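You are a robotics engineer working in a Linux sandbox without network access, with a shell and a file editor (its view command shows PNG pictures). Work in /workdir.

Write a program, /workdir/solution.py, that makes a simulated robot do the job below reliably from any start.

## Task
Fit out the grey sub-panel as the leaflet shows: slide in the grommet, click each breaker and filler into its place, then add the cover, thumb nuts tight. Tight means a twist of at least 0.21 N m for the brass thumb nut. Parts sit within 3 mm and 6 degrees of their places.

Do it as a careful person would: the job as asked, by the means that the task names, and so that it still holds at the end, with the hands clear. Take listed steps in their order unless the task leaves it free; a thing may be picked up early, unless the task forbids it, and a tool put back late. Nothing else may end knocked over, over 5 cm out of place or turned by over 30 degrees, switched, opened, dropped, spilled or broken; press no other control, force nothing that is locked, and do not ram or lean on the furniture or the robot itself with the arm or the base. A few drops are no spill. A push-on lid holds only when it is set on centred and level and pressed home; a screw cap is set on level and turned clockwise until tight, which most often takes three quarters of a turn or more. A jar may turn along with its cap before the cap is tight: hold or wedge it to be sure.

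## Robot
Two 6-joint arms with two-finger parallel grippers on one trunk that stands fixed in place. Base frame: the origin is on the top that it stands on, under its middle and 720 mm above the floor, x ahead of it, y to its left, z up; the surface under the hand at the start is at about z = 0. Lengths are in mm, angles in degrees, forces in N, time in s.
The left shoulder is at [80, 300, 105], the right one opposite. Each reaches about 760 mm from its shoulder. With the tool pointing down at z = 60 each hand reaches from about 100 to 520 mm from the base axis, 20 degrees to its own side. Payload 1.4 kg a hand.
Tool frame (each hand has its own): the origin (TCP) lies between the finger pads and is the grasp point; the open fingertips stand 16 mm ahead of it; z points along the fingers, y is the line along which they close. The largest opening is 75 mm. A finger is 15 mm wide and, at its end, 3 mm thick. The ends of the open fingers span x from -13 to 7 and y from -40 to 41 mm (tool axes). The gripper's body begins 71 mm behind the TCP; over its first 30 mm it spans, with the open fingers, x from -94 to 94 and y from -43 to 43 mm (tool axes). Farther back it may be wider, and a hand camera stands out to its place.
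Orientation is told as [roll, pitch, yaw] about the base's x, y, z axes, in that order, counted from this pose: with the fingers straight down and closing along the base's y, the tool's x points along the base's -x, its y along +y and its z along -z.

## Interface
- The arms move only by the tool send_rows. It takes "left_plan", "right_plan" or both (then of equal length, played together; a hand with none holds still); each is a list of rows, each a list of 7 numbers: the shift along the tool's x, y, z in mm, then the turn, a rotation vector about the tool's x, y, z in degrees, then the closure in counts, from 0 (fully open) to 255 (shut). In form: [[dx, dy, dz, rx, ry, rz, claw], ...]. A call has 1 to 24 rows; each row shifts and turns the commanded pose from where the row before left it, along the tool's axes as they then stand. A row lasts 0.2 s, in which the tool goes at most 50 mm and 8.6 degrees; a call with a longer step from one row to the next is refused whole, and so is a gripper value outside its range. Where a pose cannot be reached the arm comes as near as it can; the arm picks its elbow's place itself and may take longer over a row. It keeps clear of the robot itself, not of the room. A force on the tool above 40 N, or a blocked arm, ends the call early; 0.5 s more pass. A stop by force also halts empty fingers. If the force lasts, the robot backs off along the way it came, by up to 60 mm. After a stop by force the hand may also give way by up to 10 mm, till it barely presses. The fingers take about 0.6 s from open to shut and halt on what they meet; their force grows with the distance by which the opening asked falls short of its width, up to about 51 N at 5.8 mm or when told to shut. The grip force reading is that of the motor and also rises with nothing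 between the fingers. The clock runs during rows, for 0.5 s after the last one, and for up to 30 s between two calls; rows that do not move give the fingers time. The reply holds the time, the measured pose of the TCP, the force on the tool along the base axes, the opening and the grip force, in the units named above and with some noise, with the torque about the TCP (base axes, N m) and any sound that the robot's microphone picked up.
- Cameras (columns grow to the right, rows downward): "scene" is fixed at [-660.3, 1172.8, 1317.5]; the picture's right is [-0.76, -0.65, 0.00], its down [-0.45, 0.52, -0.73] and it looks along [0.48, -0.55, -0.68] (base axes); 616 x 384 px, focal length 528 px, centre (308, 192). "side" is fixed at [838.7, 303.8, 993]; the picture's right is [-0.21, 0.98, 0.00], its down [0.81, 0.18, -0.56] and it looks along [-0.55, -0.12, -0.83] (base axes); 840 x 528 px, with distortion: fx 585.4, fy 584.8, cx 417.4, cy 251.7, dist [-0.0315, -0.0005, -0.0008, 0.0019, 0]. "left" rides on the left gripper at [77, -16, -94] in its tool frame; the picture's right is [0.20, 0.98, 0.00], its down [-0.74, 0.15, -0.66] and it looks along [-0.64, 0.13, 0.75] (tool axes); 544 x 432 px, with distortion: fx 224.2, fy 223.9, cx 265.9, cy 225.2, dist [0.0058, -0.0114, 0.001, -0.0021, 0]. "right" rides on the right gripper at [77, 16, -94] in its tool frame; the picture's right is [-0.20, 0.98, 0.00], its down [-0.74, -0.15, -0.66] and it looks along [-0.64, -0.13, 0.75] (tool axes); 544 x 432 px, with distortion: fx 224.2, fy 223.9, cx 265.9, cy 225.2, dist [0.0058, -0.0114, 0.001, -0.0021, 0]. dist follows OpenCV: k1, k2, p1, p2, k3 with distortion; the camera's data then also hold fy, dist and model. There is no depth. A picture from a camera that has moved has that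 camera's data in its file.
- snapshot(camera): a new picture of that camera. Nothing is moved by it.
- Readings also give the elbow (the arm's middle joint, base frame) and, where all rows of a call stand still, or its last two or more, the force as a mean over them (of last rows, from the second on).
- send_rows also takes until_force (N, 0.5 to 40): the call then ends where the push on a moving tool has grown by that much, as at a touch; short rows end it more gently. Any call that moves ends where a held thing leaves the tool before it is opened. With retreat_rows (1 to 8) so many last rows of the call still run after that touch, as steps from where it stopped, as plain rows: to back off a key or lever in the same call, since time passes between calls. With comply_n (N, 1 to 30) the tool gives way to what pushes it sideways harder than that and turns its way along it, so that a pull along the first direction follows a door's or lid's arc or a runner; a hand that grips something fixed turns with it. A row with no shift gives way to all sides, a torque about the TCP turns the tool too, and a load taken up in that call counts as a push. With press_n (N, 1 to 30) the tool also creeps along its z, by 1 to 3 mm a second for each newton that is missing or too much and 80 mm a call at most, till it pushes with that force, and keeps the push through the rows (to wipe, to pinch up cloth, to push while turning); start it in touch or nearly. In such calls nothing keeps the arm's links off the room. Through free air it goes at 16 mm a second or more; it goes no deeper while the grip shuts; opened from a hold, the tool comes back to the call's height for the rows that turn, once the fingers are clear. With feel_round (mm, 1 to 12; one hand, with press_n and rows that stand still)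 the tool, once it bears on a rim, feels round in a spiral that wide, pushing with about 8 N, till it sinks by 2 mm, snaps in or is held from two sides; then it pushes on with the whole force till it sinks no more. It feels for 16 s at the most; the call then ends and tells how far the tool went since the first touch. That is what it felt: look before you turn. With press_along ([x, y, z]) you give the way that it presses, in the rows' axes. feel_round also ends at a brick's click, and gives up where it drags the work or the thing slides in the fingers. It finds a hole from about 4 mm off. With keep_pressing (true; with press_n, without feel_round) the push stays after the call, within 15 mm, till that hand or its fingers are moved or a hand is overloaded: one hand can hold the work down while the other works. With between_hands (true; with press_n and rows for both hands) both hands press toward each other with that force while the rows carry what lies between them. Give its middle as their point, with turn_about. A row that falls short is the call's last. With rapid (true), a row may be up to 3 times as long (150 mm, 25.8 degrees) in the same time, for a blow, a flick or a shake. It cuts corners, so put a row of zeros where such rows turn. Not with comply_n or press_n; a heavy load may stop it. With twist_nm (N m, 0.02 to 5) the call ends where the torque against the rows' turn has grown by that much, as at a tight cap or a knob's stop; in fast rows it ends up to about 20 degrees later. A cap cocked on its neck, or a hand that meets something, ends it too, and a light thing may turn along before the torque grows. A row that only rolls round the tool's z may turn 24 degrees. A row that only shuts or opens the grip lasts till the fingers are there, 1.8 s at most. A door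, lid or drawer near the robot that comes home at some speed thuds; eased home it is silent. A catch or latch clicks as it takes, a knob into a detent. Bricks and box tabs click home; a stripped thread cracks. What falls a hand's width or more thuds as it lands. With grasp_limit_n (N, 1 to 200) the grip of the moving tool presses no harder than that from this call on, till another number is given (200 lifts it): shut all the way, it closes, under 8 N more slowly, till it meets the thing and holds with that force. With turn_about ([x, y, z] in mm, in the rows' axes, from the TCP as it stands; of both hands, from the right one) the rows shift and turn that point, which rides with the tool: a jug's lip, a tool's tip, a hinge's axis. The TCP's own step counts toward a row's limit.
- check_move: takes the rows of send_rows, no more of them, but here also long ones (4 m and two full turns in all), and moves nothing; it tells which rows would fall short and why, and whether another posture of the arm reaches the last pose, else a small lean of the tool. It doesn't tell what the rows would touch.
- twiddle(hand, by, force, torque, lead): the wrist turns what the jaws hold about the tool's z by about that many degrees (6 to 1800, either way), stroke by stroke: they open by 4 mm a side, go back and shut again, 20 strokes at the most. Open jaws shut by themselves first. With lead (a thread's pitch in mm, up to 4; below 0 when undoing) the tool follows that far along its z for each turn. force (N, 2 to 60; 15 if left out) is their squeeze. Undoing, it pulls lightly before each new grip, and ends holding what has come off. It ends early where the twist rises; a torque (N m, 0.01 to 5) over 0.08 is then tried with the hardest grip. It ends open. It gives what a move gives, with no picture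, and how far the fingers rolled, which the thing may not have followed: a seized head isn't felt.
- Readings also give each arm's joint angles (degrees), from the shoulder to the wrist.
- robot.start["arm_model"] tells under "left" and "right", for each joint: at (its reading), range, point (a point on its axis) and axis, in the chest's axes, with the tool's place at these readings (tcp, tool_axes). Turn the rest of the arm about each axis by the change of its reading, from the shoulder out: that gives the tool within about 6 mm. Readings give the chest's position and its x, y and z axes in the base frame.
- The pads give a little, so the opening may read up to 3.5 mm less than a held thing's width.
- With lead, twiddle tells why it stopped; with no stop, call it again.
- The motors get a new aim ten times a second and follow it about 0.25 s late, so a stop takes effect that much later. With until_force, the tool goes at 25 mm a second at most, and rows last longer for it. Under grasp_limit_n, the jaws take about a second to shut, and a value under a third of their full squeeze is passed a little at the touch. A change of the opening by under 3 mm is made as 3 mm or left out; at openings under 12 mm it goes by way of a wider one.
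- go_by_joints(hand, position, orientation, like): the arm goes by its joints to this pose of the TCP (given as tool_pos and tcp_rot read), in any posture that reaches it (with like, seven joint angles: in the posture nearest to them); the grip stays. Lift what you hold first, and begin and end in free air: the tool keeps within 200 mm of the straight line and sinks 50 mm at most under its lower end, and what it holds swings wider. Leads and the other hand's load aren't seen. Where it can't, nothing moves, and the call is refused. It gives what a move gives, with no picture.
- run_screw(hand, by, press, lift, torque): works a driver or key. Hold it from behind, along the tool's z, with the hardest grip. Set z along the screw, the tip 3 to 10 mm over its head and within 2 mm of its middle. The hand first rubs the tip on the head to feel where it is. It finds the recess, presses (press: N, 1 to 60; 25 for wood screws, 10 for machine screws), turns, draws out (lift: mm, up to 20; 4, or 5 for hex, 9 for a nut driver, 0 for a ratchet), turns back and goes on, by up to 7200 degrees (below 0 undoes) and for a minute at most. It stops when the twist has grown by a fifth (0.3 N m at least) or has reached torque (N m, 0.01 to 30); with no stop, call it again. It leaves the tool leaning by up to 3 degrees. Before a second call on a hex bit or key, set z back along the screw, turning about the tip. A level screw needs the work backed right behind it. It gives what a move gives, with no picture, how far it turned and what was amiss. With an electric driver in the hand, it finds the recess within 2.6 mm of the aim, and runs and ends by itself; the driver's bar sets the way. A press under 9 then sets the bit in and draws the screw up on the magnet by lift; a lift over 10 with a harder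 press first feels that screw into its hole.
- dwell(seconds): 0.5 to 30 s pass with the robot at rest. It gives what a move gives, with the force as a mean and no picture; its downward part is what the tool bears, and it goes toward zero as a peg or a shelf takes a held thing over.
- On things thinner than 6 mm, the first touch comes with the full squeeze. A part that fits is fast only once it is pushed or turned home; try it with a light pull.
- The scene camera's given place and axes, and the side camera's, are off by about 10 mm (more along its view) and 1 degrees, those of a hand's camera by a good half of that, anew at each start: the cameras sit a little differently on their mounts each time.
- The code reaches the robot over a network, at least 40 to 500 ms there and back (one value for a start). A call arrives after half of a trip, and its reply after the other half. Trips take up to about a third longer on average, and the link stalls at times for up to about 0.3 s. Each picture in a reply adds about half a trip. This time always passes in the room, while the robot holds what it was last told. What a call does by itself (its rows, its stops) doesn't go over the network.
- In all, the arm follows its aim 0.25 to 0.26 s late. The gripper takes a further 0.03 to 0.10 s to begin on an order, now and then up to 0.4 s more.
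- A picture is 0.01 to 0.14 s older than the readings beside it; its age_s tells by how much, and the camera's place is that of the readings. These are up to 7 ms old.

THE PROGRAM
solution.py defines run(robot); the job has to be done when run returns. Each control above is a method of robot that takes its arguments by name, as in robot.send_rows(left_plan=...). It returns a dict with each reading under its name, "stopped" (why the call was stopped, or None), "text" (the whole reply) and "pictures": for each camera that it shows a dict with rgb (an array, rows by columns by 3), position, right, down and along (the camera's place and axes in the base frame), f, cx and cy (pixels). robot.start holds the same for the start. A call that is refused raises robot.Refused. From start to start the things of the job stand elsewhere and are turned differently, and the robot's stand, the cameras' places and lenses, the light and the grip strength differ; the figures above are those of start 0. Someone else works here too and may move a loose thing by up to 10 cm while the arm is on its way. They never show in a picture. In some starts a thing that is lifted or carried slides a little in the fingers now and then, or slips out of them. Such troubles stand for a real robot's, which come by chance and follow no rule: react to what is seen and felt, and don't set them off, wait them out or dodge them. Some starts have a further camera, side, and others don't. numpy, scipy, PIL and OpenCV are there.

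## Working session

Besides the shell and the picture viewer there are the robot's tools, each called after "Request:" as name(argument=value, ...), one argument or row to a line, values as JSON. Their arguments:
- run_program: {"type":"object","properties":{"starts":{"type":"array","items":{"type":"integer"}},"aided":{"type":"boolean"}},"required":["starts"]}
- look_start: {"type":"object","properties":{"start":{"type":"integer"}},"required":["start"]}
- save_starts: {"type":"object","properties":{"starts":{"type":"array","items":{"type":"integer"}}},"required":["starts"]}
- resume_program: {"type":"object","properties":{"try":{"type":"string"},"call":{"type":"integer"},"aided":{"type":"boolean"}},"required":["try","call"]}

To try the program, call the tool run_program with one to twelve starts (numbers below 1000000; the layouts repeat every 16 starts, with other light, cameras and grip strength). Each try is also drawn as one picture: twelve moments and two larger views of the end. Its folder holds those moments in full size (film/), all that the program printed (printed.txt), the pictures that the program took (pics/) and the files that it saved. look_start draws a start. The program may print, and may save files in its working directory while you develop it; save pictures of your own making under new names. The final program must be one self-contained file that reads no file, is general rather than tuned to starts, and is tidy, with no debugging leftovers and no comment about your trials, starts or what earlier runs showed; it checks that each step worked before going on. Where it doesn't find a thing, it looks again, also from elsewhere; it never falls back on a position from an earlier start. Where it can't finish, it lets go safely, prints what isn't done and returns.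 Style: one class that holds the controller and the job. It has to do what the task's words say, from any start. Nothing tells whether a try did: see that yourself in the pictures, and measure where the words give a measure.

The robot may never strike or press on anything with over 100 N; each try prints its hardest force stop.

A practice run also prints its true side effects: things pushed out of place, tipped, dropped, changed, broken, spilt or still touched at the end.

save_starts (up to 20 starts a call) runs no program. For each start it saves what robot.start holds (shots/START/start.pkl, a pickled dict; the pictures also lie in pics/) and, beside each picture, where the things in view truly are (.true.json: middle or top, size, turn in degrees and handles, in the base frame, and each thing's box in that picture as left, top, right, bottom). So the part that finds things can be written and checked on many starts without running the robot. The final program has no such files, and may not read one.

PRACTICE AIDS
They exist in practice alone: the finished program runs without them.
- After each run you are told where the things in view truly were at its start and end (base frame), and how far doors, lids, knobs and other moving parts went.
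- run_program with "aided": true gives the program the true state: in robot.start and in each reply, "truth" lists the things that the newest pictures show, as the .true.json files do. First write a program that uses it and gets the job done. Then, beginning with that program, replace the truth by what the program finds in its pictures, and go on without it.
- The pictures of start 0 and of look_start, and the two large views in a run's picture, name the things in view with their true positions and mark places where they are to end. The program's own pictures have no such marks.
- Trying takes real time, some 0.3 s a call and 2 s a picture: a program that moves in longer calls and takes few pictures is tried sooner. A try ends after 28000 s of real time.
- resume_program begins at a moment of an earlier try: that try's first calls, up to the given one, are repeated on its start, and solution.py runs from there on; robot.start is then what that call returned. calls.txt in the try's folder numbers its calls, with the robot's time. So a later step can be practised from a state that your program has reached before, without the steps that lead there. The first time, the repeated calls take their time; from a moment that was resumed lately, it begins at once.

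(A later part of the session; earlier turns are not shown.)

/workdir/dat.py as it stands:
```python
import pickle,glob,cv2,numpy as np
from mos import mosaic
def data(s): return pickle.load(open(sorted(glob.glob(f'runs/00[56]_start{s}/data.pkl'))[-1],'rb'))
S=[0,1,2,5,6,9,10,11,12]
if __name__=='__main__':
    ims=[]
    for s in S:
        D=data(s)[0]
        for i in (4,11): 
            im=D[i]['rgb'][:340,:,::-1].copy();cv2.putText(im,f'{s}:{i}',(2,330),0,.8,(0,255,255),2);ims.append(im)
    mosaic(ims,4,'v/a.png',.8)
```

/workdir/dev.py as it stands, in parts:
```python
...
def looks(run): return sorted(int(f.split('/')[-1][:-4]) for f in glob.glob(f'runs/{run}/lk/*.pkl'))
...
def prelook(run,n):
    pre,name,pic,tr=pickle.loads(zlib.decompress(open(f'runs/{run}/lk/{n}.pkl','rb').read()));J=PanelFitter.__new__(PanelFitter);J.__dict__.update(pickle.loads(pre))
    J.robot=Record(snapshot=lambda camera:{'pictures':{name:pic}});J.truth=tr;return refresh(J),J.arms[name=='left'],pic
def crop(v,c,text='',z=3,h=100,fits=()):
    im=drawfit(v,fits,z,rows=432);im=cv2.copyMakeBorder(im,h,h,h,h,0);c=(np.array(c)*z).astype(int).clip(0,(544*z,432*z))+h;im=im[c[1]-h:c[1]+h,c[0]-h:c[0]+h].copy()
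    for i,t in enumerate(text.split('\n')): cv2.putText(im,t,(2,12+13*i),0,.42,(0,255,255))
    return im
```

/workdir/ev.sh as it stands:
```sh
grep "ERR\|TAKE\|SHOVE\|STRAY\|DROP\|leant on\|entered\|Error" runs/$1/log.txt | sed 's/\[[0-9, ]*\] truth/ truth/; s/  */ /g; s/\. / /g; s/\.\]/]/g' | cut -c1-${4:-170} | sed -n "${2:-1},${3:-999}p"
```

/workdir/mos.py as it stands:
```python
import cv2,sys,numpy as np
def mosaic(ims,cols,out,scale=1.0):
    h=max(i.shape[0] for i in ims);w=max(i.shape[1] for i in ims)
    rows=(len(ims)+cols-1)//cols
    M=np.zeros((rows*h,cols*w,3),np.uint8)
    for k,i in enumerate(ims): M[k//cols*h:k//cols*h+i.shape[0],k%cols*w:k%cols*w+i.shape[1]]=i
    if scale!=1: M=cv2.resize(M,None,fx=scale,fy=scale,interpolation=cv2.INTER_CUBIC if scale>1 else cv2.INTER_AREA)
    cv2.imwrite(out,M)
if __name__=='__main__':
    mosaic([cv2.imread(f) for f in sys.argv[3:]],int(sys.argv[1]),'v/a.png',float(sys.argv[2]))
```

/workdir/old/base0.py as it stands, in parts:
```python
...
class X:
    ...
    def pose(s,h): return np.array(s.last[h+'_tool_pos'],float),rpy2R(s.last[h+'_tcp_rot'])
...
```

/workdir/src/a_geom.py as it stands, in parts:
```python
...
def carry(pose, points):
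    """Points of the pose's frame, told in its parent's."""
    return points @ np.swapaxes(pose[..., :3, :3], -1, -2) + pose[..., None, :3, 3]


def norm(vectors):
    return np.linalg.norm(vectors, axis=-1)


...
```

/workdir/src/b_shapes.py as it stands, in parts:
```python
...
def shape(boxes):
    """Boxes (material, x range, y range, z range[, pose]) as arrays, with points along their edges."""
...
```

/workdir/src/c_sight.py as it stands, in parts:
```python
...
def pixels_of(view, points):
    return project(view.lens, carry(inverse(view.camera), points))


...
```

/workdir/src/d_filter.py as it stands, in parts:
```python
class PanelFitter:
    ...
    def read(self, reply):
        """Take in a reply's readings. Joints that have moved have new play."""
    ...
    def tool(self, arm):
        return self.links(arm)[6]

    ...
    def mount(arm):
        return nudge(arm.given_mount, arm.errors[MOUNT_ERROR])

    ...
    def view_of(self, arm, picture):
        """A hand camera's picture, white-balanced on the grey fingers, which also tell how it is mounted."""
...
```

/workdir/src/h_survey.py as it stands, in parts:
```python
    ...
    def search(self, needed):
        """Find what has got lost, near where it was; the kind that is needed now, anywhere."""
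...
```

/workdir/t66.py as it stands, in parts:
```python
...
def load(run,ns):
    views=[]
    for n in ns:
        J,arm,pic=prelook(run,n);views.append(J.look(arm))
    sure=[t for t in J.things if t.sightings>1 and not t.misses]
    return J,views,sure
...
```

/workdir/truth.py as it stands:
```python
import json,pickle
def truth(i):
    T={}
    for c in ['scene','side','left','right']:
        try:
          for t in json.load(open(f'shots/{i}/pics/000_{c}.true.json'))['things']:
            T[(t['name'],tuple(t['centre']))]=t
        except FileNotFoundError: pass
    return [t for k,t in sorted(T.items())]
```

Request:
run_program(
  starts=[144,145,146,147,148,149,151,152],
  aided=true,
)

```text
start 144: the program ran to its end; ended at 2134 s after 826 calls; force stops 0; side effects: none; picture: runs/035_start144/film.png
truly, at the start (base frame, mm): black cable grommet middle [161.0, 609.0, 17.0], turned 90.0 degrees; grey panel cover middle [289.0, 421.0, 13.0], turned 7.0 degrees; green double breaker middle [449.0, 169.0, 25.0], turned -121.0 degrees; yellow single breaker middle [396.0, -35.0, 12.0], turned 110.0 degrees; blue single breaker middle [514.0, -158.0, 12.0], turned 167.0 degrees; yellow single breaker middle [127.0, -11.0, 12.0], turned 150.0 degrees; white blank filler middle [133.0, -126.0, 12.0], turned 40.0 degrees; blue single breaker middle [400.0, -186.0, 12.0], turned 41.0 degrees; white blank filler middle [286.0, -271.0, 12.0], turned -174.0 degrees; yellow single breaker middle [276.0, -114.0, 12.0], turned 156.0 degrees; blue single breaker middle [115.0, 126.0, 12.0], turned 104.0 degrees; red double breaker middle [234.0, -368.0, 25.0], turned 114.0 degrees; brass thumb nut middle [536.0, 489.0, 9.0],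 turned -58.0 degrees; brass thumb nut middle [509.0, 405.0, 9.0], turned -110.0 degrees; leaflet middle [609.0, 141.0, 133.0], turned -91.0 degrees
truly, at the end (base frame, mm): black cable grommet middle [161.0, 609.0, 17.0], turned 90.0 degrees; grey panel cover middle [294.0, 141.0, 69.0], turned -90.0 degrees; green double breaker middle [394.0, 347.0, 25.0], turned -84.0 degrees; yellow single breaker middle [462.0, -275.0, 12.0], turned -24.0 degrees; blue single breaker middle [514.0, -158.0, 12.0], turned 167.0 degrees; yellow single breaker middle [127.0, -11.0, 12.0], turned 150.0 degrees; white blank filler middle [133.0, -126.0, 12.0], turned 40.0 degrees; blue single breaker middle [400.0, -186.0, 12.0], turned 41.0 degrees; white blank filler middle [286.0, -271.0, 12.0], turned -174.0 degrees; yellow single breaker middle [276.0, -114.0, 12.0], turned 156.0 degrees; blue single breaker middle [115.0, 126.0, 12.0], turned 104.0 degrees; red double breaker middle [234.0, -368.0, 25.0], turned 114.0 degrees; brass thumb nut middle [347.0, 90.0, 27.0], turned 1.0 degrees; brass thumb nut middle [295.0, 243.0, 68.0], turned 65.0 degrees; leaflet middle [609.0, 141.0, 133.0], turned -91.0 degrees
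106 the nut has slipped out of the fingers; 377 the nut has slipped out of the fingers; 619 the nut does not get tight; 825 no way is found to bring a nut to its place; 826 no way is found to bring a nut to its place; 826 no way is found to bring a nut to its place; 826 no way is found to bring a nut to its place; 826 no way is found to bring a nut to its place; 826 no way is found to bring a nut to its place; 826 no way is found to bring a nut to its place; 826 no way is found to bring a nut to its place; 826 no way is found to bring a nut to its place; 826 no way is found to bring a nut to its place; 826 no way is found to bring a nut to its place; 826 no way is found to bring a nut to its place; FAILED done 2 calls 826 cpu 396 MB 807

start 145: the program ran to its end; ended at 1775 s after 932 calls; force stops 0; side effects: none; picture: runs/035_start145/film.png
truly, at the start (base frame, mm): black cable grommet middle [187.0, -5.0, 17.0], turned 16.0 degrees; grey panel cover middle [364.0, 133.0, 13.0], turned 0.0 degrees; green double breaker middle [109.0, -474.0, 25.0], turned -87.0 degrees; yellow single breaker middle [180.0, -615.0, 12.0], turned -44.0 degrees; blue single breaker middle [530.0, -519.0, 12.0], turned -75.0 degrees; yellow single breaker middle [463.0, -88.0, 12.0], turned -42.0 degrees; white blank filler middle [389.0, -442.0, 12.0], turned 29.0 degrees; blue single breaker middle [288.0, -458.0, 12.0], turned 59.0 degrees; white blank filler middle [457.0, -632.0, 12.0], turned -178.0 degrees; yellow single breaker middle [186.0, -356.0, 12.0], turned 137.0 degrees; blue single breaker middle [386.0, -352.0, 12.0], turned -81.0 degrees; red double breaker middle [480.0, -357.0, 25.0], turned 85.0 degrees; brass thumb nut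 middle [369.0, -17.0, 9.0], turned 24.0 degrees; brass thumb nut middle [189.0, 302.0, 9.0], turned -76.0 degrees
truly, at the end (base frame, mm): black cable grommet middle [187.0, -5.0, 17.0], turned 16.0 degrees; grey panel cover middle [296.0, -159.0, 69.0], turned 90.0 degrees; green double breaker middle [109.0, -474.0, 25.0], turned -87.0 degrees; yellow single breaker middle [180.0, -615.0, 12.0], turned -44.0 degrees; blue single breaker middle [530.0, -519.0, 12.0], turned -75.0 degrees; yellow single breaker middle [478.0, -80.0, 12.0], turned -31.0 degrees; white blank filler middle [389.0, -442.0, 12.0], turned 29.0 degrees; blue single breaker middle [288.0, -458.0, 12.0], turned 59.0 degrees; white blank filler middle [457.0, -632.0, 12.0], turned -178.0 degrees; yellow single breaker middle [186.0, -356.0, 12.0], turned 137.0 degrees; blue single breaker middle [386.0, -352.0, 12.0], turned -81.0 degrees; red double breaker middle [480.0, -357.0, 25.0], turned 85.0 degrees; brass thumb nut middle [295.0, -263.0, 68.0], turned -110.0 degrees; brass thumb nut middle [295.0, -57.0, 68.0], turned 34.0 degrees
98 the nut has slipped out of the fingers; 670 the nut has slipped out of the fingers; done 3 calls 932 cpu 216 MB 533

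start 146: the program ran to its end; ended at 1641 s after 819 calls; force stops 0; side effects: none; picture: runs/035_start146/film.png
truly, at the start (base frame, mm): black cable grommet middle [421.0, 754.0, 17.0], turned -121.0 degrees; grey panel cover middle [134.0, 620.0, 13.0], turned 146.0 degrees; green double breaker middle [229.0, 152.0, 25.0], turned 119.0 degrees; yellow single breaker middle [431.0, 102.0, 12.0], turned -65.0 degrees; blue single breaker middle [374.0, 201.0, 31.0], turned 91.0 degrees; yellow single breaker middle [76.0, -84.0, 12.0], turned -23.0 degrees; white blank filler middle [216.0, 56.0, 12.0], turned -43.0 degrees; blue single breaker middle [341.0, 83.0, 12.0], turned 80.0 degrees; white blank filler middle [212.0, -45.0, 12.0], turned -93.0 degrees; yellow single breaker middle [297.0, -57.0, 12.0], turned -154.0 degrees; blue single breaker middle [419.0, -21.0, 12.0], turned 111.0 degrees; red double breaker middle [-3.0, 150.0, 25.0], turned 131.0 degrees; brass thumb nut middle [333.0, 799.0, 9.0], turned -54.0 degrees; brass thumb nut middle [259.0, 855.0, 9.0], turned 177.0 degrees; leaflet middle [604.0, 241.0, 133.0], turned -89.0 degrees; handle dome middle [330.0, -605.0, 16.0], turned -90.0 degrees
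truly, at the end (base frame, mm): black cable grommet middle [421.0, 754.0, 17.0], turned -121.0 degrees; grey panel cover middle [296.0, 339.0, 69.0], turned 90.0 degrees; green double breaker middle [229.0, 152.0, 25.0], turned 119.0 degrees; yellow single breaker middle [431.0, 102.0, 12.0], turned -65.0 degrees; blue single breaker middle [374.0, 202.0, 31.0], turned 92.0 degrees; yellow single breaker middle [76.0, -84.0, 12.0], turned -23.0 degrees; white blank filler middle [216.0, 56.0, 12.0], turned -43.0 degrees; blue single breaker middle [341.0, 83.0, 12.0], turned 80.0 degrees; white blank filler middle [212.0, -45.0, 12.0], turned -93.0 degrees; yellow single breaker middle [297.0, -57.0, 12.0], turned -154.0 degrees; blue single breaker middle [419.0, -21.0, 12.0], turned 111.0 degrees; red double breaker middle [-3.0, 150.0, 25.0], turned 131.0 degrees; brass thumb nut middle [295.0, 443.0, 68.0], turned -115.0 degrees; brass thumb nut middle [295.0, 237.0, 68.0], turned 130.0 degrees; handle dome middle [245.0, -605.0, 16.0], turned -90.0 degrees; handle dome middle [330.0, -605.0, 16.0], turned -90.0 degrees
161 the nut is not where it was; 201 the nut has slipped out of the fingers; 431 no nut is found; 593 the nut has slipped out of the fingers; done 3 calls 819 cpu 254 MB 694

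start 147: the program ran to its end; ended at 281 s after 133 calls; force stops 0; side effects: none; picture: runs/035_start147/film.png
truly, at the start (base frame, mm): black cable grommet middle [71.0, 500.0, 17.0], turned -76.0 degrees; grey panel cover middle [351.0, 455.0, 13.0], turned -11.0 degrees; green double breaker middle [247.0, -83.0, 25.0], turned 15.0 degrees; yellow single breaker middle [289.0, -191.0, 12.0], turned 12.0 degrees; blue single breaker middle [187.0, -307.0, 12.0], turned -158.0 degrees; yellow single breaker middle [451.0, -290.0, 12.0], turned 143.0 degrees; white blank filler middle [465.0, 98.0, 12.0], turned -106.0 degrees; blue single breaker middle [298.0, -313.0, 12.0], turned -170.0 degrees; white blank filler middle [385.0, -149.0, 12.0], turned 147.0 degrees; yellow single breaker middle [436.0, 12.0, 12.0], turned -88.0 degrees; blue single breaker middle [135.0, -168.0, 12.0], turned 21.0 degrees; red double breaker middle [124.0, -59.0, 25.0], turned 56.0 degrees; brass thumb nut middle [331.0, 655.0, 9.0], turned 93.0 degrees; brass thumb nut middle [153.0, 611.0, 9.0], turned -64.0 degrees; leaflet middle [619.0, 126.0, 133.0], turned -91.0 degrees
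truly, at the end (base frame, mm): black cable grommet middle [71.0, 500.0, 17.0], turned -76.0 degrees; grey panel cover middle [296.0, 140.0, 69.0], turned -90.0 degrees; green double breaker middle [247.0, -83.0, 25.0], turned 15.0 degrees; yellow single breaker middle [289.0, -191.0, 12.0], turned 12.0 degrees; blue single breaker middle [187.0, -307.0, 12.0], turned -158.0 degrees; yellow single breaker middle [451.0, -290.0, 12.0], turned 143.0 degrees; white blank filler middle [465.0, 98.0, 12.0], turned -106.0 degrees; blue single breaker middle [298.0, -313.0, 12.0], turned -170.0 degrees; white blank filler middle [385.0, -149.0, 12.0], turned 147.0 degrees; yellow single breaker middle [436.0, 12.0, 12.0], turned -88.0 degrees; blue single breaker middle [135.0, -168.0, 12.0], turned 21.0 degrees; red double breaker middle [124.0, -59.0, 25.0], turned 56.0 degrees; brass thumb nut middle [331.0, 655.0, 9.0], turned 93.0 degrees; brass thumb nut middle [232.0, 127.0, 25.0], turned 0.0 degrees; leaflet middle [619.0, 126.0, 133.0], turned -91.0 degrees; handle dome middle [245.0, -805.0, 16.0], turned -90.0 degrees
107 the nut has slipped out of the fingers; 133 no way is found to bring a nut to its place; 133 no way is found to bring a nut to its place; 133 no way is found to bring a nut to its place; 133 no way is found to bring a nut to its place; 133 no way is found to bring a nut to its place; 133 no way is found to bring a nut to its place; 133 no way is found to bring a nut to its place; 133 no way is found to bring a nut to its place; 133 no way is found to bring a nut to its place; 133 no way is found to bring a nut to its place; 133 no way is found to bring a nut to its place; 133 no way is found to bring a nut to its place; 133 no way is found to bring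 a nut to its place; 133 no way is found to bring a nut to its place; FAILED done 1 calls 133 cpu 144 MB 629

start 148: the program ran to its end; ended at 404 s after 193 calls; force stops 0; side effects: none; picture: runs/035_start148/film.png
truly, at the start (base frame, mm): black cable grommet middle [354.0, 372.0, 17.0], turned 34.0 degrees; grey panel cover middle [293.0, 220.0, 13.0], turned -3.0 degrees; green double breaker middle [210.0, -388.0, 25.0], turned -124.0 degrees; yellow single breaker middle [414.0, -462.0, 12.0], turned -137.0 degrees; blue single breaker middle [307.0, -393.0, 12.0], turned 59.0 degrees; yellow single breaker middle [453.0, -179.0, 12.0], turned -66.0 degrees; white blank filler middle [436.0, -71.0, 12.0], turned -150.0 degrees; blue single breaker middle [159.0, -288.0, 12.0], turned -100.0 degrees; white blank filler middle [316.0, -519.0, 12.0], turned 14.0 degrees; yellow single breaker middle [115.0, -2.0, 12.0], turned 162.0 degrees; blue single breaker middle [328.0, -283.0, 12.0], turned -162.0 degrees; red double breaker middle [412.0, -297.0, 25.0], turned 5.0 degrees; brass thumb nut middle [459.0, 157.0, 9.0], turned -11.0 degrees; brass thumb nut middle [425.0, 397.0, 9.0], turned 140.0 degrees; leaflet middle [604.0, -85.0, 133.0], turned -90.0 degrees
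truly, at the end (base frame, mm): black cable grommet middle [354.0, 372.0, 17.0], turned 34.0 degrees; grey panel cover middle [294.0, -59.0, 69.0], turned -90.0 degrees; green double breaker middle [210.0, -388.0, 25.0], turned -124.0 degrees; yellow single breaker middle [414.0, -462.0, 12.0], turned -137.0 degrees; blue single breaker middle [307.0, -393.0, 12.0], turned 59.0 degrees; yellow single breaker middle [453.0, -179.0, 12.0], turned -66.0 degrees; white blank filler middle [101.0, -91.0, 12.0], turned 84.0 degrees; blue single breaker middle [159.0, -288.0, 12.0], turned -100.0 degrees; white blank filler middle [316.0, -519.0, 12.0], turned 14.0 degrees; yellow single breaker middle [192.0, 162.0, 12.0], turned 168.0 degrees; blue single breaker middle [328.0, -283.0, 12.0], turned -162.0 degrees; red double breaker middle [412.0, -297.0, 25.0], turned 5.0 degrees; brass thumb nut middle [459.0, 157.0, 9.0], turned -11.0 degrees; brass thumb nut middle [323.0, -34.0, 28.0], turned 68.0 degrees; leaflet middle [604.0, -85.0, 133.0], turned -90.0 degrees
113 the nut has slipped out of the fingers; 193 no way is found to bring a nut to its place; 193 no way is found to bring a nut to its place; 193 no way is found to bring a nut to its place; 193 no way is found to bring a nut to its place; 193 no way is found to bring a nut to its place; 193 no way is found to bring a nut to its place; 193 no way is found to bring a nut to its place; 193 no way is found to bring a nut to its place; 193 no way is found to bring a nut to its place; 193 no way is found to bring a nut to its place; 193 no way is found to bring a nut to its place; 193 no way is found to bring a nut to its place; 193 no way is found to bring a nut to its place; 193 no way is found to bring a nut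 to its place; FAILED done 1 calls 193 cpu 128 MB 566

start 149: the program ran to its end; ended at 6146 s after 2471 calls; force stops 0; side effects: none; picture: runs/035_start149/film.png
truly, at the start (base frame, mm): black cable grommet middle [299.0, 269.0, 17.0], turned -88.0 degrees; grey panel cover middle [327.0, 62.0, 13.0], turned 2.0 degrees; green double breaker middle [337.0, -738.0, 25.0], turned 72.0 degrees; yellow single breaker middle [388.0, -548.0, 12.0], turned -89.0 degrees; blue single breaker middle [42.0, -512.0, 12.0], turned -136.0 degrees; yellow single breaker middle [218.0, -535.0, 12.0], turned -130.0 degrees; white blank filler middle [393.0, -432.0, 12.0], turned 103.0 degrees; blue single breaker middle [200.0, -768.0, 12.0], turned 130.0 degrees; white blank filler middle [194.0, -631.0, 12.0], turned -95.0 degrees; yellow single breaker middle [327.0, -645.0, 12.0], turned 150.0 degrees; blue single breaker middle [168.0, -404.0, 12.0], turned 5.0 degrees; red double breaker middle [517.0, -550.0, 25.0], turned -38.0 degrees; brass thumb nut middle [104.0, -76.0, 9.0], turned -25.0 degrees; brass thumb nut middle [463.0, 238.0, 9.0], turned -66.0 degrees; leaflet middle [620.0, -271.0, 133.0], turned -89.0 degrees
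truly, at the end (base frame, mm): black cable grommet middle [299.0, 269.0, 17.0], turned -88.0 degrees; grey panel cover middle [295.0, -259.0, 69.0], turned 91.0 degrees; green double breaker middle [337.0, -738.0, 25.0], turned 72.0 degrees; yellow single breaker middle [388.0, -548.0, 12.0], turned -89.0 degrees; blue single breaker middle [42.0, -512.0, 12.0], turned -136.0 degrees; yellow single breaker middle [218.0, -535.0, 12.0], turned -130.0 degrees; white blank filler middle [369.0, -446.0, 12.0], turned -57.0 degrees; blue single breaker middle [200.0, -768.0, 12.0], turned 130.0 degrees; white blank filler middle [194.0, -631.0, 12.0], turned -95.0 degrees; yellow single breaker middle [327.0, -645.0, 12.0], turned 150.0 degrees; blue single breaker middle [168.0, -404.0, 12.0], turned 5.0 degrees; red double breaker middle [517.0, -550.0, 25.0], turned -38.0 degrees; brass thumb nut middle [39.0, -47.0, 14.0], turned -178.0 degrees; brass thumb nut middle [295.0, -157.0, 68.0], turned 94.0 degrees; leaflet middle [620.0, -271.0, 133.0], turned -89.0 degrees
144 the nut has slipped out of the fingers; 309 the nut does not get tight; 464 the right hand has met something; 553 the right hand has met something; 622 no nut is found; 881 no nut is found; 1129 no nut is found; 1403 no nut is found; 1537 no nut is found; 1670 no nut is found; 1800 no nut is found; 1932 no nut is found; 2064 no nut is found; 2196 no nut is found; 2471 no nut is found; FAILED done 2 calls 2471 cpu 1491 MB 719

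start 151: the program ran to its end; ended at 2708 s after 1195 calls; force stops 0; side effects: none; picture: runs/035_start151/film.png
truly, at the start (base frame, mm): black cable grommet middle [127.0, 450.0, 17.0], turned -139.0 degrees; grey panel cover middle [355.0, 440.0, 13.0], turned -5.0 degrees; green double breaker middle [432.0, -201.0, 25.0], turned 170.0 degrees; yellow single breaker middle [16.0, -118.0, 12.0], turned -34.0 degrees; blue single breaker middle [107.0, 118.0, 12.0], turned 25.0 degrees; yellow single breaker middle [108.0, -70.0, 12.0], turned 9.0 degrees; white blank filler middle [265.0, -84.0, 12.0], turned -1.0 degrees; blue single breaker middle [161.0, -313.0, 12.0], turned 2.0 degrees; white blank filler middle [398.0, -315.0, 12.0], turned 5.0 degrees; yellow single breaker middle [232.0, -188.0, 12.0], turned 28.0 degrees; blue single breaker middle [437.0, 104.0, 12.0], turned 98.0 degrees; red double breaker middle [437.0, -29.0, 25.0], turned -150.0 degrees; brass thumb nut middle [277.0, 636.0, 9.0], turned -167.0 degrees; brass thumb nut middle [341.0, 731.0, 9.0], turned -138.0 degrees; leaflet middle [609.0, 172.0, 133.0], turned -92.0 degrees
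truly, at the end (base frame, mm): black cable grommet middle [127.0, 450.0, 17.0], turned -139.0 degrees; grey panel cover middle [295.0, 140.0, 69.0], turned -90.0 degrees; green double breaker middle [432.0, -201.0, 25.0], turned 170.0 degrees; yellow single breaker middle [16.0, -118.0, 12.0], turned -34.0 degrees; blue single breaker middle [107.0, 118.0, 12.0], turned 25.0 degrees; yellow single breaker middle [108.0, -70.0, 12.0], turned 9.0 degrees; white blank filler middle [265.0, -84.0, 12.0], turned -1.0 degrees; blue single breaker middle [161.0, -313.0, 12.0], turned 2.0 degrees; white blank filler middle [398.0, -315.0, 12.0], turned 5.0 degrees; yellow single breaker middle [232.0, -188.0, 12.0], turned 28.0 degrees; blue single breaker middle [437.0, 104.0, 12.0], turned 98.0 degrees; red double breaker middle [437.0, -29.0, 25.0], turned -150.0 degrees; brass thumb nut middle [295.0, 37.0, 68.0], turned -98.0 degrees; brass thumb nut middle [295.0, 243.0, 68.0], turned 115.0 degrees; handle dome middle [245.0, -805.0, 16.0], turned -90.0 degrees
136 the nut has slipped out of the fingers; 307 the nut does not get tight; 605 the nut is not where it was; 612 the nut is not where it was; 697 no nut is found; 833 the nut has slipped out of the fingers; done 3 calls 1195 cpu 326 MB 525

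start 152: the program ran to its end; ended at 1059 s after 471 calls; force stops 0; side effects: none; picture: runs/035_start152/film.png
truly, at the start (base frame, mm): black cable grommet middle [372.0, 644.0, 17.0], turned -40.0 degrees; grey panel cover middle [276.0, 457.0, 13.0], turned 8.0 degrees; green double breaker middle [434.0, -149.0, 25.0], turned -1.0 degrees; yellow single breaker middle [143.0, -212.0, 12.0], turned -162.0 degrees; blue single breaker middle [311.0, -106.0, 12.0], turned -47.0 degrees; yellow single breaker middle [466.0, 106.0, 12.0], turned -172.0 degrees; white blank filler middle [108.0, -77.0, 12.0], turned 122.0 degrees; blue single breaker middle [442.0, -360.0, 12.0], turned -58.0 degrees; white blank filler middle [261.0, -207.0, 12.0], turned -51.0 degrees; yellow single breaker middle [333.0, -346.0, 12.0], turned -133.0 degrees; blue single breaker middle [126.0, 38.0, 12.0], turned -85.0 degrees; red double breaker middle [424.0, -43.0, 25.0], turned -29.0 degrees; brass thumb nut middle [470.0, 292.0, 9.0], turned 173.0 degrees; brass thumb nut middle [118.0, 635.0, 9.0], turned -27.0 degrees; leaflet middle [619.0, 140.0, 133.0], turned -90.0 degrees
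truly, at the end (base frame, mm): black cable grommet middle [372.0, 644.0, 17.0], turned -40.0 degrees; grey panel cover middle [294.0, 141.0, 69.0], turned -90.0 degrees; green double breaker middle [434.0, -149.0, 25.0], turned -1.0 degrees; yellow single breaker middle [143.0, -212.0, 12.0], turned -162.0 degrees; blue single breaker middle [311.0, -106.0, 12.0], turned -47.0 degrees; yellow single breaker middle [466.0, 106.0, 12.0], turned -172.0 degrees; white blank filler middle [108.0, -77.0, 12.0], turned 122.0 degrees; blue single breaker middle [442.0, -360.0, 12.0], turned -58.0 degrees; white blank filler middle [261.0, -207.0, 12.0], turned -51.0 degrees; yellow single breaker middle [333.0, -346.0, 12.0], turned -133.0 degrees; blue single breaker middle [126.0, 38.0, 12.0], turned -85.0 degrees; red double breaker middle [424.0, -43.0, 25.0], turned -29.0 degrees; brass thumb nut middle [295.0, 243.0, 68.0], turned 90.0 degrees; brass thumb nut middle [295.0, 37.0, 68.0], turned -72.0 degrees; handle dome middle [245.0, -805.0, 16.0], turned -90.0 degrees
81 the nut is not where it was; 100 the nut has slipped out of the fingers; 287 the nut has slipped out of the fingers; done 3 calls 471 cpu 93 MB 423
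```

```bash
cd /workdir; for r in 144 149 151; do echo == $r; bash ev.sh 035_start$r 2 32 150 | grep -v "no way"; done
```

```text
== 144
TAKE nut58 left tilt 0 w 28 at [518 396 0 0 0 -11] -> [301 239 58 0 0 179] last True cost 10
DROP nut [ 47 -107 115]
ERR the nut has slipped out of the fingers 
STRAY? nut [343 28 154] truth [((326.0, 58.0, 73.0), 93)]
 STRAY= [330 53 71] tilt 93 colour 12.9 edges 4.7 showing 7.1 gap -0.1 [ 335 45 72 95 -52 -149]
 STRAY= [330 53 72] tilt 94 colour 20.8 edges 7.6 showing 11.5 gap -0.1 [ 335 45 72 97 -49 -150]
 entered [(76, True)]
TAKE nut76 left tilt 50 w 28 at [ 335 45 72 94 0 -145] -> [288 389 2 15 0 49] last False cost 52
TAKE nut77 left tilt 0 w 28 at [287 388 0 0 0 49] -> [301 239 58 0 0 179] last True cost 9
TAKE nut57 left tilt 20 w 28 at [546 481 0 0 0 10] -> [464 343 0 0 0 49] last False cost 19
TAKE nut80 left tilt 0 w 28 at [464 343 0 0 0 49] -> [297 34 58 0 0 179] last True cost 9
DROP nut [-45 252 124]
ERR the nut has slipped out of the fingers 
STRAY? nut [265 391 167] truth [((125.0, 413.0, 9.0), 180), ((295.0, 243.0, 68.0), 0)]
 STRAY= [140 408 12] tilt 135 colour -0.3 edges 1.1 showing 4.7 gap -3.0 [135 404 18 144 30 166]
 STRAY= [134 413 8] tilt 174 colour 3.5 edges 1.1 showing 4.6 gap -2.6 [ 135 412 17 174 0 -146]
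 entered [(82, False)]
TAKE nut81 left tilt 0 w 28 at [ 139 412 0 0 0 -124] -> [297 34 58 0 0 -1] last True cost 10
ERR the nut does not get tight 
STRAY? nut [133 416 0] truth [((295.0, 243.0, 68.0), 0)]
 STRAY= [ 97 361 14] tilt 99 colour -0.3 edges 1.1 showing 4.2 gap 0.2 [ 88 361 15 -115 69 -115]
 STRAY= [ 96 357 12] tilt 100 colour -2.8 edges 1.7 showing 8.6 gap -2.1 [ 88 357 13 -126 74 -123]
 entered []
STRAY? nut [265 391 167] truth [((295.0, 243.0, 68.0), 0)]
 STRAY= [303 240 61] tilt 10 colour 0.3 edges 1.0 showing 2.1 gap -2.6 [301 240 52 1 10 -11]
 STRAY= [302 237 61] tilt 15 colour 0.6 edges 1.8 showing 4.3 gap -2.5 [300 236 53 -11 10 -14]
 entered [(94, True)]
TAKE green10 left tilt 160 w 61 at [470 189 25 90 -0 -32] -> [400 371 25 90 -0 5] last False cost 8
STRAY? nut [354 88 0] truth [((295.0, 243.0, 68.0), 0), ((347.0, 90.0, 27.0), 160)]
 STRAY= [353 83 26] tilt 123 colour 8.2 edges 3.5 showing 6.6 gap -3.4 [ 356 76 31 129 -30 -174]
 STRAY= [352 84 27] tilt 120 colour 11.5 edges 5.4 showing 10.3 gap -2.8 [357 79 32 145 -52 174]
== 149
TAKE nut21 right tilt 0 w 28 at [102 -75 0 0 0 -48] -> [ 293 -155 58 0 0 -180] last True cost 9
DROP nut [ 102 -119 124]
ERR the nut has slipped out of the fingers 
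TAKE nut77 right tilt 0 w 28 at [ 437 -395 0 0 0 -62] -> [ 293 -155 58 0 0 0] last True cost 9
ERR the nut does not get tight 
TAKE nut66 left tilt 20 w 28 at [ 457 241 0 0 0 -103] -> [ 348 1 0 0 0 -156] last False cost 19
TAKE nut111 right tilt 0 w 28 at [ 349 1 0 0 0 -156] -> [ 294 -154 58 0 0 -180] last True cost 9
ERR the right hand has met something 
TAKE nut129 right tilt 0 w 28 at [194 -61 0 0 0 -55] -> [ 293 -154 58 0 0 -180] last True cost 9
ERR the right hand has met something 
ERR no nut is found 
STRAY? nut [200 -60 0] truth [((39.0, -47.0, 14.0), 90), ((203.0, -62.0, 9.0), 0)]
 STRAY= [ 39 -43 8] tilt 33 colour 0.6 edges 0.7 showing 2.2 gap -3.5 [ 44 -45 0 9 32 177]
 STRAY= [ 32 -42 11] tilt 140 colour 0.9 edges 1.0 showing 2.1 gap -4.2 [ 26 -41 17 152 -29 40]
 entered []
TAKE nut167 right tilt 0 w 28 at [200 -60 0 0 0 179] -> [ 293 -154 58 0 0 1] last True cost 9
STRAY? nut [200 -60 0] truth [((39.0, -47.0, 14.0), 90), ((295.0, -157.0, 68.0), 0)]
 STRAY= [ 288 -155 61] tilt 27 colour -0.4 edges 1.2 showing 3.0 gap -3.1 [ 284 -154 53 -26 6 -95]
 STRAY= [ 292 -156 63] tilt 13 colour -0.0 edges 1.5 showing 5.2 gap -2.7 [ 290 -156 54 -13 4 -86]
 entered [(233, True)]
ERR no nut is found 
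STRAY? nut [ 290 -156 54] truth [((39.0, -47.0, 14.0), 90), ((295.0, -157.0, 68.0), 0)]
 STRAY= [ 299 -161 67] tilt 72 colour -0.6 edges 1.6 showing 5.7 gap -2.6 [ 302 -169 64 -71 -18 11]
 STRAY= [ 293 -163 66] tilt 71 colour -0.7 edges 2.6 showing 9.2 gap -2.6 [ 290 -171 63 -71 -7 -27]
 entered [(258, True)]
STRAY? nut [200 -60 0] truth [((39.0, -47.0, 14.0), 90), ((295.0, -157.0, 68.0), 0)]
 STRAY= [ 297 -155 79] tilt 48 colour 0.2 edges 1.1 showing 5.1 gap -2.7 [ 303 -157 73 35 -35 -66]
 STRAY= [ 294 -156 66] tilt 8 colour -0.2 edges 1.7 showing 8.7 gap -2.6 [ 294 -157 57 -5 -5 -53]
 entered []
SHOVE nut258 left at [ 290 -171 63 71 0 155] -> [260 -65 63 71 0 155] room 6.0
STRAY? nut [258 -64 63] truth [((39.0, -47.0, 14.0), 90), ((295.0, -157.0, 68.0), 0)]
== 151
TAKE nut39 left tilt 0 w 28 at [293 630 0 0 0 40] -> [299 237 58 0 0 178] last True cost 10
DROP nut [ -74 -152 144]
ERR the nut has slipped out of the fingers 
TAKE nut54 left tilt 0 w 28 at [198 -45 0 0 0 88] -> [299 237 58 0 0 178] last True cost 9
ERR the nut does not get tight 
TAKE nut38 left tilt 20 w 28 at [361 722 0 0 0 -87] -> [326 517 0 0 0 -52] last False cost 19
TAKE nut58 left tilt 0 w 28 at [326 517 0 0 0 -51] -> [299 237 58 0 0 178] last True cost 9
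TAKE nut64 left tilt 0 w 28 at [273 342 0 0 0 153] -> [293 31 58 0 0 178] last True cost 9
ERR the nut is not where it was 
SHOVE nut64 left at [273 342 0 0 0 152] -> [276 452 0 0 0 152] room 6.2
ERR the nut is not where it was 
STRAY? nut [273 342 0] truth [((264.0, 348.0, 9.0), 180), ((295.0, 243.0, 68.0), 0)]
 STRAY= [274 344 8] tilt 174 colour 2.0 edges 0.4 showing 3.4 gap -2.6 [275 345 17 179 6 55]
 STRAY= [273 344 8] tilt 168 colour 3.7 edges 0.8 showing 5.6 gap -3.3 [275 343 17 174 10 -49]
 entered [(71, False), (70, False)]
ERR no nut is found 
STRAY? nut [271 346 0] truth [((264.0, 348.0, 9.0), 180), ((295.0, 243.0, 68.0), 0)]
 STRAY= [270 341 10] tilt 151 colour 2.5 edges 1.1 showing 5.6 gap -2.7 [266 340 18 151 6 116]
 entered [(73, False)]
SHOVE nut73 left at [273 342 0 0 0 1] -> [331 435 0 0 0 1] room 6.0
STRAY? nut [329 434 0] truth []
 STRAY= [316 372 7] tilt 172 colour 1.8 edges 0.8 showing 2.7 gap -3.1 [ 315 372 16 -178 8 -150]
 STRAY= [317 373 7] tilt 173 colour 3.5 edges 1.2 showing 4.9 gap -3.5 [ 317 372 16 175 5 -104]
 entered []
TAKE nut74 left tilt 0 w 28 at [314 375 0 0 0 -48] -> [293 31 58 0 0 -2] last True cost 9
DROP nut [ 79 129 139]
ERR the nut has slipped out of the fingers 
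STRAY? nut [380 261 181] truth [((295.0, 243.0, 68.0), 0), ((454.0, 335.0, 9.0), 180)]
 STRAY= [308 241 64] tilt 84 colour -1.0 edges 2.0 showing 5.5 gap -3.2 [317 242 63 82 -41 -81]
 entered [(77, False)]
SHOVE nut77 left at [458 322 18 180 0 1] -> [480 394 18 180 0 1] room 0.7
```

```bash
cd /workdir; export OMP_NUM_THREADS=1 OPENBLAS_NUM_THREADS=1; sed -n 20,112p src/e_look.py; sed -n '/def admit/,$p' src/e_look.py; sed -n 205,217p src/c_sight.py
```

```text
    def scenery(self, view, skip=None):
        """All that may show in a picture."""
        return [thing for thing in self.things + [view.arm.load] if thing and thing is not skip] + view.others

    def neighbours(self, view, thing, pose):
        """What may show in front of a thing or behind it."""
        eye = view.camera[:3, 3]
        line = carry(pose, thing.shape.middle[None])[0] - eye
        others = [FIXTURES]
        for other in self.scenery(view, thing):
            offset = carry(other.pose, other.shape.middle[None])[0] - eye
            aside = norm(np.cross(offset, line)) / norm(line)
            if aside < other.shape.radius + 1.5 * thing.shape.radius * max(1, norm(offset) / norm(line)):
                others.append(other)
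        return others

    def fit(self, view, thing, start, expected, spread, reach=7):
        """Fit a thing's edges to a picture."""
        fit, others = Record(pose=start), self.neighbours(view, thing, start)
        for reaches in ((reach, 0.6 * reach + 1, 3), (3, 2, 2)):
            edges = seen_edges(view, thing, fit.pose, others)
            if len(edges) < 12:
                return None
            fit = align(view, edges, fit.pose, expected, spread, reaches)
        away = twist_between(expected, fit.pose)
        fit.surprise = away @ np.linalg.solve(spread, away)
        return fit

    def colours_of(self, view, thing, pose):
        """The share of the thing that has the right colours at this pose, and the clouds that its cap shows."""
        patch = chart(view, pixels_over(view, carry(pose, thing.shape.corners), 700), self.neighbours(view, thing, pose))
        depth, material, _ = cast(view.camera[:3, 3], patch.rays, gather([Record(shape=thing.shape, pose=pose)]))
        shows = depth < patch.depth
        cap = shows & (material == NUMBER.get(thing.kind))
        match = (patch.likeness[shows, material[shows]].sum() + 1) / (shows.sum() + 2)
        return match, patch.clouds[cap].sum(0) / (cap.sum() + 30)

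    def spread_of(self, view, thing):
        slopes = self.sensitivity(view.arm, thing, thing.pose)
        return slopes @ self.covariance @ slopes.T + np.diag(np.repeat(np.maximum(standards(thing).floor, (1, 0.4)) / 2, 3) ** 2)

    def track(self, view, thing):
        """Measure a known thing anew. True: it is there. False: it should show but doesn't. None: can't tell.

        One picture can't measure a thing that lies askew; it only shows if its colours are gone."""
        middle = carry(thing.pose, thing.shape.middle[None])
        distance = norm(middle[0] - view.camera[:3, 3])
        showing = sample(view.clear, pixels_of(view, carry(thing.pose, thing.shape.footprint))).mean()
        needs = standards(thing)
        if showing < needs.showing or distance > SIGHT + thing.shape.radius:
            return None
        if thing.kind in GRASPS and askew(thing.kind, thing.pose[None])[0] == 2:
            return None if self.colours_of(view, thing, thing.pose)[0] > 0.4 else False
        spread = self.spread_of(view, thing)
        doubt = np.sqrt(np.trace(spread[:3, :3])) + np.radians(np.sqrt(np.trace(spread[3:, 3:]))) * thing.shape.radius / 2
        doubt *= view.lens["f"] / distance
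        for rough in (False, True) if doubt < 5 or not thing.sightings else (True, True):
            start = thing.pose
            if rough:
                edges = seen_edges(view, thing, start, [])
                if len(edges) < 20:
                    return None
                start = rough_align(view, edges, start, 4 * spread, (5, 3.5, 2.5, 2), self.random)
            fit = self.fit(view, thing, start, thing.pose, spread)
            if not fit or len(fit.edges) < (100 if thing is self.panel else 30):
                return None
            match, cap = self.colours_of(view, thing, fit.pose)
            coloured = match > (0.35 if thing.sightings > 1 and fit.share > 0.62 else 0.55)
            if fit.share > needs.share and fit.support > needs.support and coloured and fit.surprise < 30:
                self.absorb(view, thing, fit, needs.floor)
                self.count_sighting(view, thing, fit, cap)
                return True
        return False

    @staticmethod
    def count_sighting(view, thing, fit, cap):
        """A sighting counts if it is from a new place and fixes the thing both ways.

        All of them decide a cap's colour. Glare whitens any cap, so a little colour is enough."""
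        thing.misses = 0
        if fit.hold > (1 if thing.shape.radius < 100 else 3) and norm(view.camera[:3, 3] - thing.seen_from) > 40:
            thing.sightings, thing.seen_from = thing.sightings + 1, view.camera[:3, 3]
        thing.votes += cap
        if thing.kind in POLES:
            votes = {colour: thing.votes @ (CLOUD_NAMES == colour) for colour in POLES} | {"white": 0.05 * thing.votes.sum()}
            votes[thing.kind] += 0.02
            thing.kind = max((colour for colour in POLES if POLES[colour] == POLES[thing.kind]), key=votes.get)
            thing.shape = SHAPES[thing.kind]

    def missing(self):
        """The kinds of which fewer are known for sure than there have to be."""
        known = [thing.kind for thing in self.things if thing.sightings > 1 and not thing.misses]
        known += [arm.load.kind for arm in self.arms if arm.load] + INVENTORY[:self.done]
    def admit(self, view, kind, pose):
        """Try a guess; if it holds, it takes the place of what it contradicts."""
        if kind not in self.missing():
            return False
        doubted = [thing for thing in self.things if thing.misses]
        self.things = [thing for thing in self.things if not thing.misses]
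        slack = 3 + SHAPES[kind].radius / 20
        thing = self.add(view.arm, kind, pose, (slack, slack, 7 if SHAPES[kind].radius < 100 else 3))
        found = self.track(view, thing) and thing.sightings > 0
        self.things += doubted
        for other in [other for other in self.things if found and other is not thing]:
            if room_around(carry(thing.pose, thing.shape.footprint), 0, [other]).min() < -5:
                if other is not self.panel and (other.misses or other.sightings < 2):
                    self.forget(other)
                else:
                    found = False
        if found:
            alike = [other for other in self.things if other.kind == kind]
            if len(alike) > INVENTORY[self.done:].count(kind):
                self.forget(max(alike, key=lambda other: (other.misses, -other.sightings)))
        else:
            self.forget(thing)
        return found

    def bar_guesses(self, view):
        """Poses of the panel, from patches that could be its copper bus bar."""
        redness = np.minimum(view.colour[..., 1], view.colour[..., 1] - 2 * view.colour[..., 2])
        warm = (redness > 0.045) & (view.colour[..., 0] > 0.3) & (view.clear > 0)
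        _, labels, stats, _ = cv2.connectedComponentsWithStats(cv2.erode(warm.astype(np.uint8), np.ones((3, 3))))
        for label in np.flatnonzero((stats[:, 4] > 120) & (stats[:, 4] < 9000)):
            spots = on_level(view, np.argwhere(labels == label)[:, ::-1], 16)[:, :2]
            centre, sides, angle = cv2.minAreaRect(spots.astype(np.float32))
            if 8 < min(sides) < 26 and 60 < max(sides) < 210:
                yaw = (angle + 90 * (sides[0] > sides[1]) + 90) % 180 - 90
                for slide in {0, *np.round(np.array([-1, 1]) * max(0, 78 - max(sides) / 2) / 15) * 15}:
                    yield shift(*centre) @ turn(Z, yaw) @ shift(y=slide)

    def seek_panel(self, view):
        """Find the panel without trusting the arm's readings."""
        for guess in self.bar_guesses(view):
            panel = self.panel or self.add(view.arm, "panel", guess, (60, 60, 20))
            ray = (guess[:3, 3] - view.camera[:3, 3]) / norm(guess[:3, 3] - view.camera[:3, 3])
            loose = np.diag(np.square([3.0, 3, 3, 4, 4, 3]))
            loose[:3, :3] += 20**2 * np.outer(ray, ray) + 10**2 * np.outer(guess[:3, Y], guess[:3, Y])
            edges = seen_edges(view, panel, guess, [])
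            if len(edges) > 300:
                start = rough_align(view, edges, guess, loose, (7, 5, 3.5, 2.5, 2), self.random)
                fit = self.fit(view, panel, start, panel.pose, self.spread_of(view, panel))
                if fit and fit.share > 0.53 and fit.agrees.sum() > 230 and fit.surprise < 30:
                    self.absorb(view, panel, fit, standards(panel).floor)
                    self.panel = panel
                    return True
            if not self.panel:
                self.forget(panel)
        return False
        trials = np.r_[trials[best], random.choice(trials[best], 70) + random.normal(size=(70, 3)) * shrink * scale * (1, 1, swing / 180)]
    return poses[best[0]], scores[best[0]] * (scores[best[0]] > 0.42 * sizes[best[0]])


def standards(thing):
    """What a fit needs to be believed: the share of its edges that agree, in all and in its weakest direction, and the
    share of the thing that is in the picture; more is asked the first time. Last, a fit's own error in place and turn."""
    first, later, floor = {"panel": ((0.5, 0.2, 0.2), (0.5, 0.2, 0.2), (0.15, 0.04)),
                           "cover": ((0.65, 0.45, 0.45), (0.52, 0.38, 0.2), (0.8, 0.5)),
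                           "leaflet": ((0.75, 0.5, 0.15), (0.65, 0.4, 0.15), (6, 2)),
                           }.get(thing.kind, ((0.45, 0.21, 0.75), (0.45, 0.21, 0.55), (1.0, 1.0)))
    return Record(**dict(zip(("share", "support", "showing"), later if thing.sightings else first)), floor=floor)
```

```bash
cd /workdir; export OMP_NUM_THREADS=1 OPENBLAS_NUM_THREADS=1; cat > t91.py <<'E'
from dev import *
# gather views near nuts lying on the table, with the true tilt
out=[]
for run in sorted(r.split('/')[1] for r in glob.glob('runs/035_*')+glob.glob('runs/032_start13[58]')):
    log=open(f'runs/{run}/log.txt').read()
    for n in looks(run):
        m=re.search(r'#%d look .*nut'%n,log)
        if not m: continue
        J,arm,pic=prelook(run,n)
        if arm.load or not J.truth: continue
        for t in J.things:
            if t.kind!='nut' or t.pose[2,3]>25 or abs(t.pose[2,2])<.9: continue
            cam=J.tool(arm)@J.mount(arm);d=norm(cam[:3,3]-t.pose[:3,3])
            tr=[u for u in J.truth if 'nut' in u['name'] and norm(np.array(u['centre'][:2])-t.pose[:2,3])<42 and u['centre'][2]<12]
            if tr and d<260: out.append((run,n,t.number,tr[0]['tilt'],d,t.pose[2,2]))
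pickle.dump(out,open('/tmp/nv.pkl','wb'));print(len(out),sum(o[3]>90 for o in out))
E
time python3 t91.py
```

```text
168 45
real	0m10.164s
user	0m8.649s
sys	0m1.118s
```

```bash
cd /workdir; export OMP_NUM_THREADS=1 OPENBLAS_NUM_THREADS=1; cat > t92.py <<'E'
from dev import *
from mos import *
NV=pickle.load(open('/tmp/nv.pkl','rb'));rng=np.random.default_rng(0);ims=[]
for up in(1,0):
    L=[o for o in NV if (o[3]<90)==up and o[4]<215];L=[L[i] for i in rng.permutation(len(L))[:(8,16)[1-up]]]
    for run,n,num,tilt,d,zz in L:
        J,arm,pic=prelook(run,n);v=J.view_of(arm,pic);t=[t for t in J.things if t.number==num][0]
        c=pixels_of(v,carry(t.pose,t.shape.middle[None]))[0];ims.append(crop(v,c,'%s %d\nt%d d%d m%d'%(run[-3:],n,tilt,d,zz>0),z=2,h=70))
while len(ims)%8: ims.append(ims[0]*0)
cv2.imwrite('v/a.png',np.vstack([np.hstack(ims[i:i+8]) for i in range(0,len(ims),8)]))
E
sed -i '/from mos/d' t92.py; python3 t92.py
```

```text
(no output)
```

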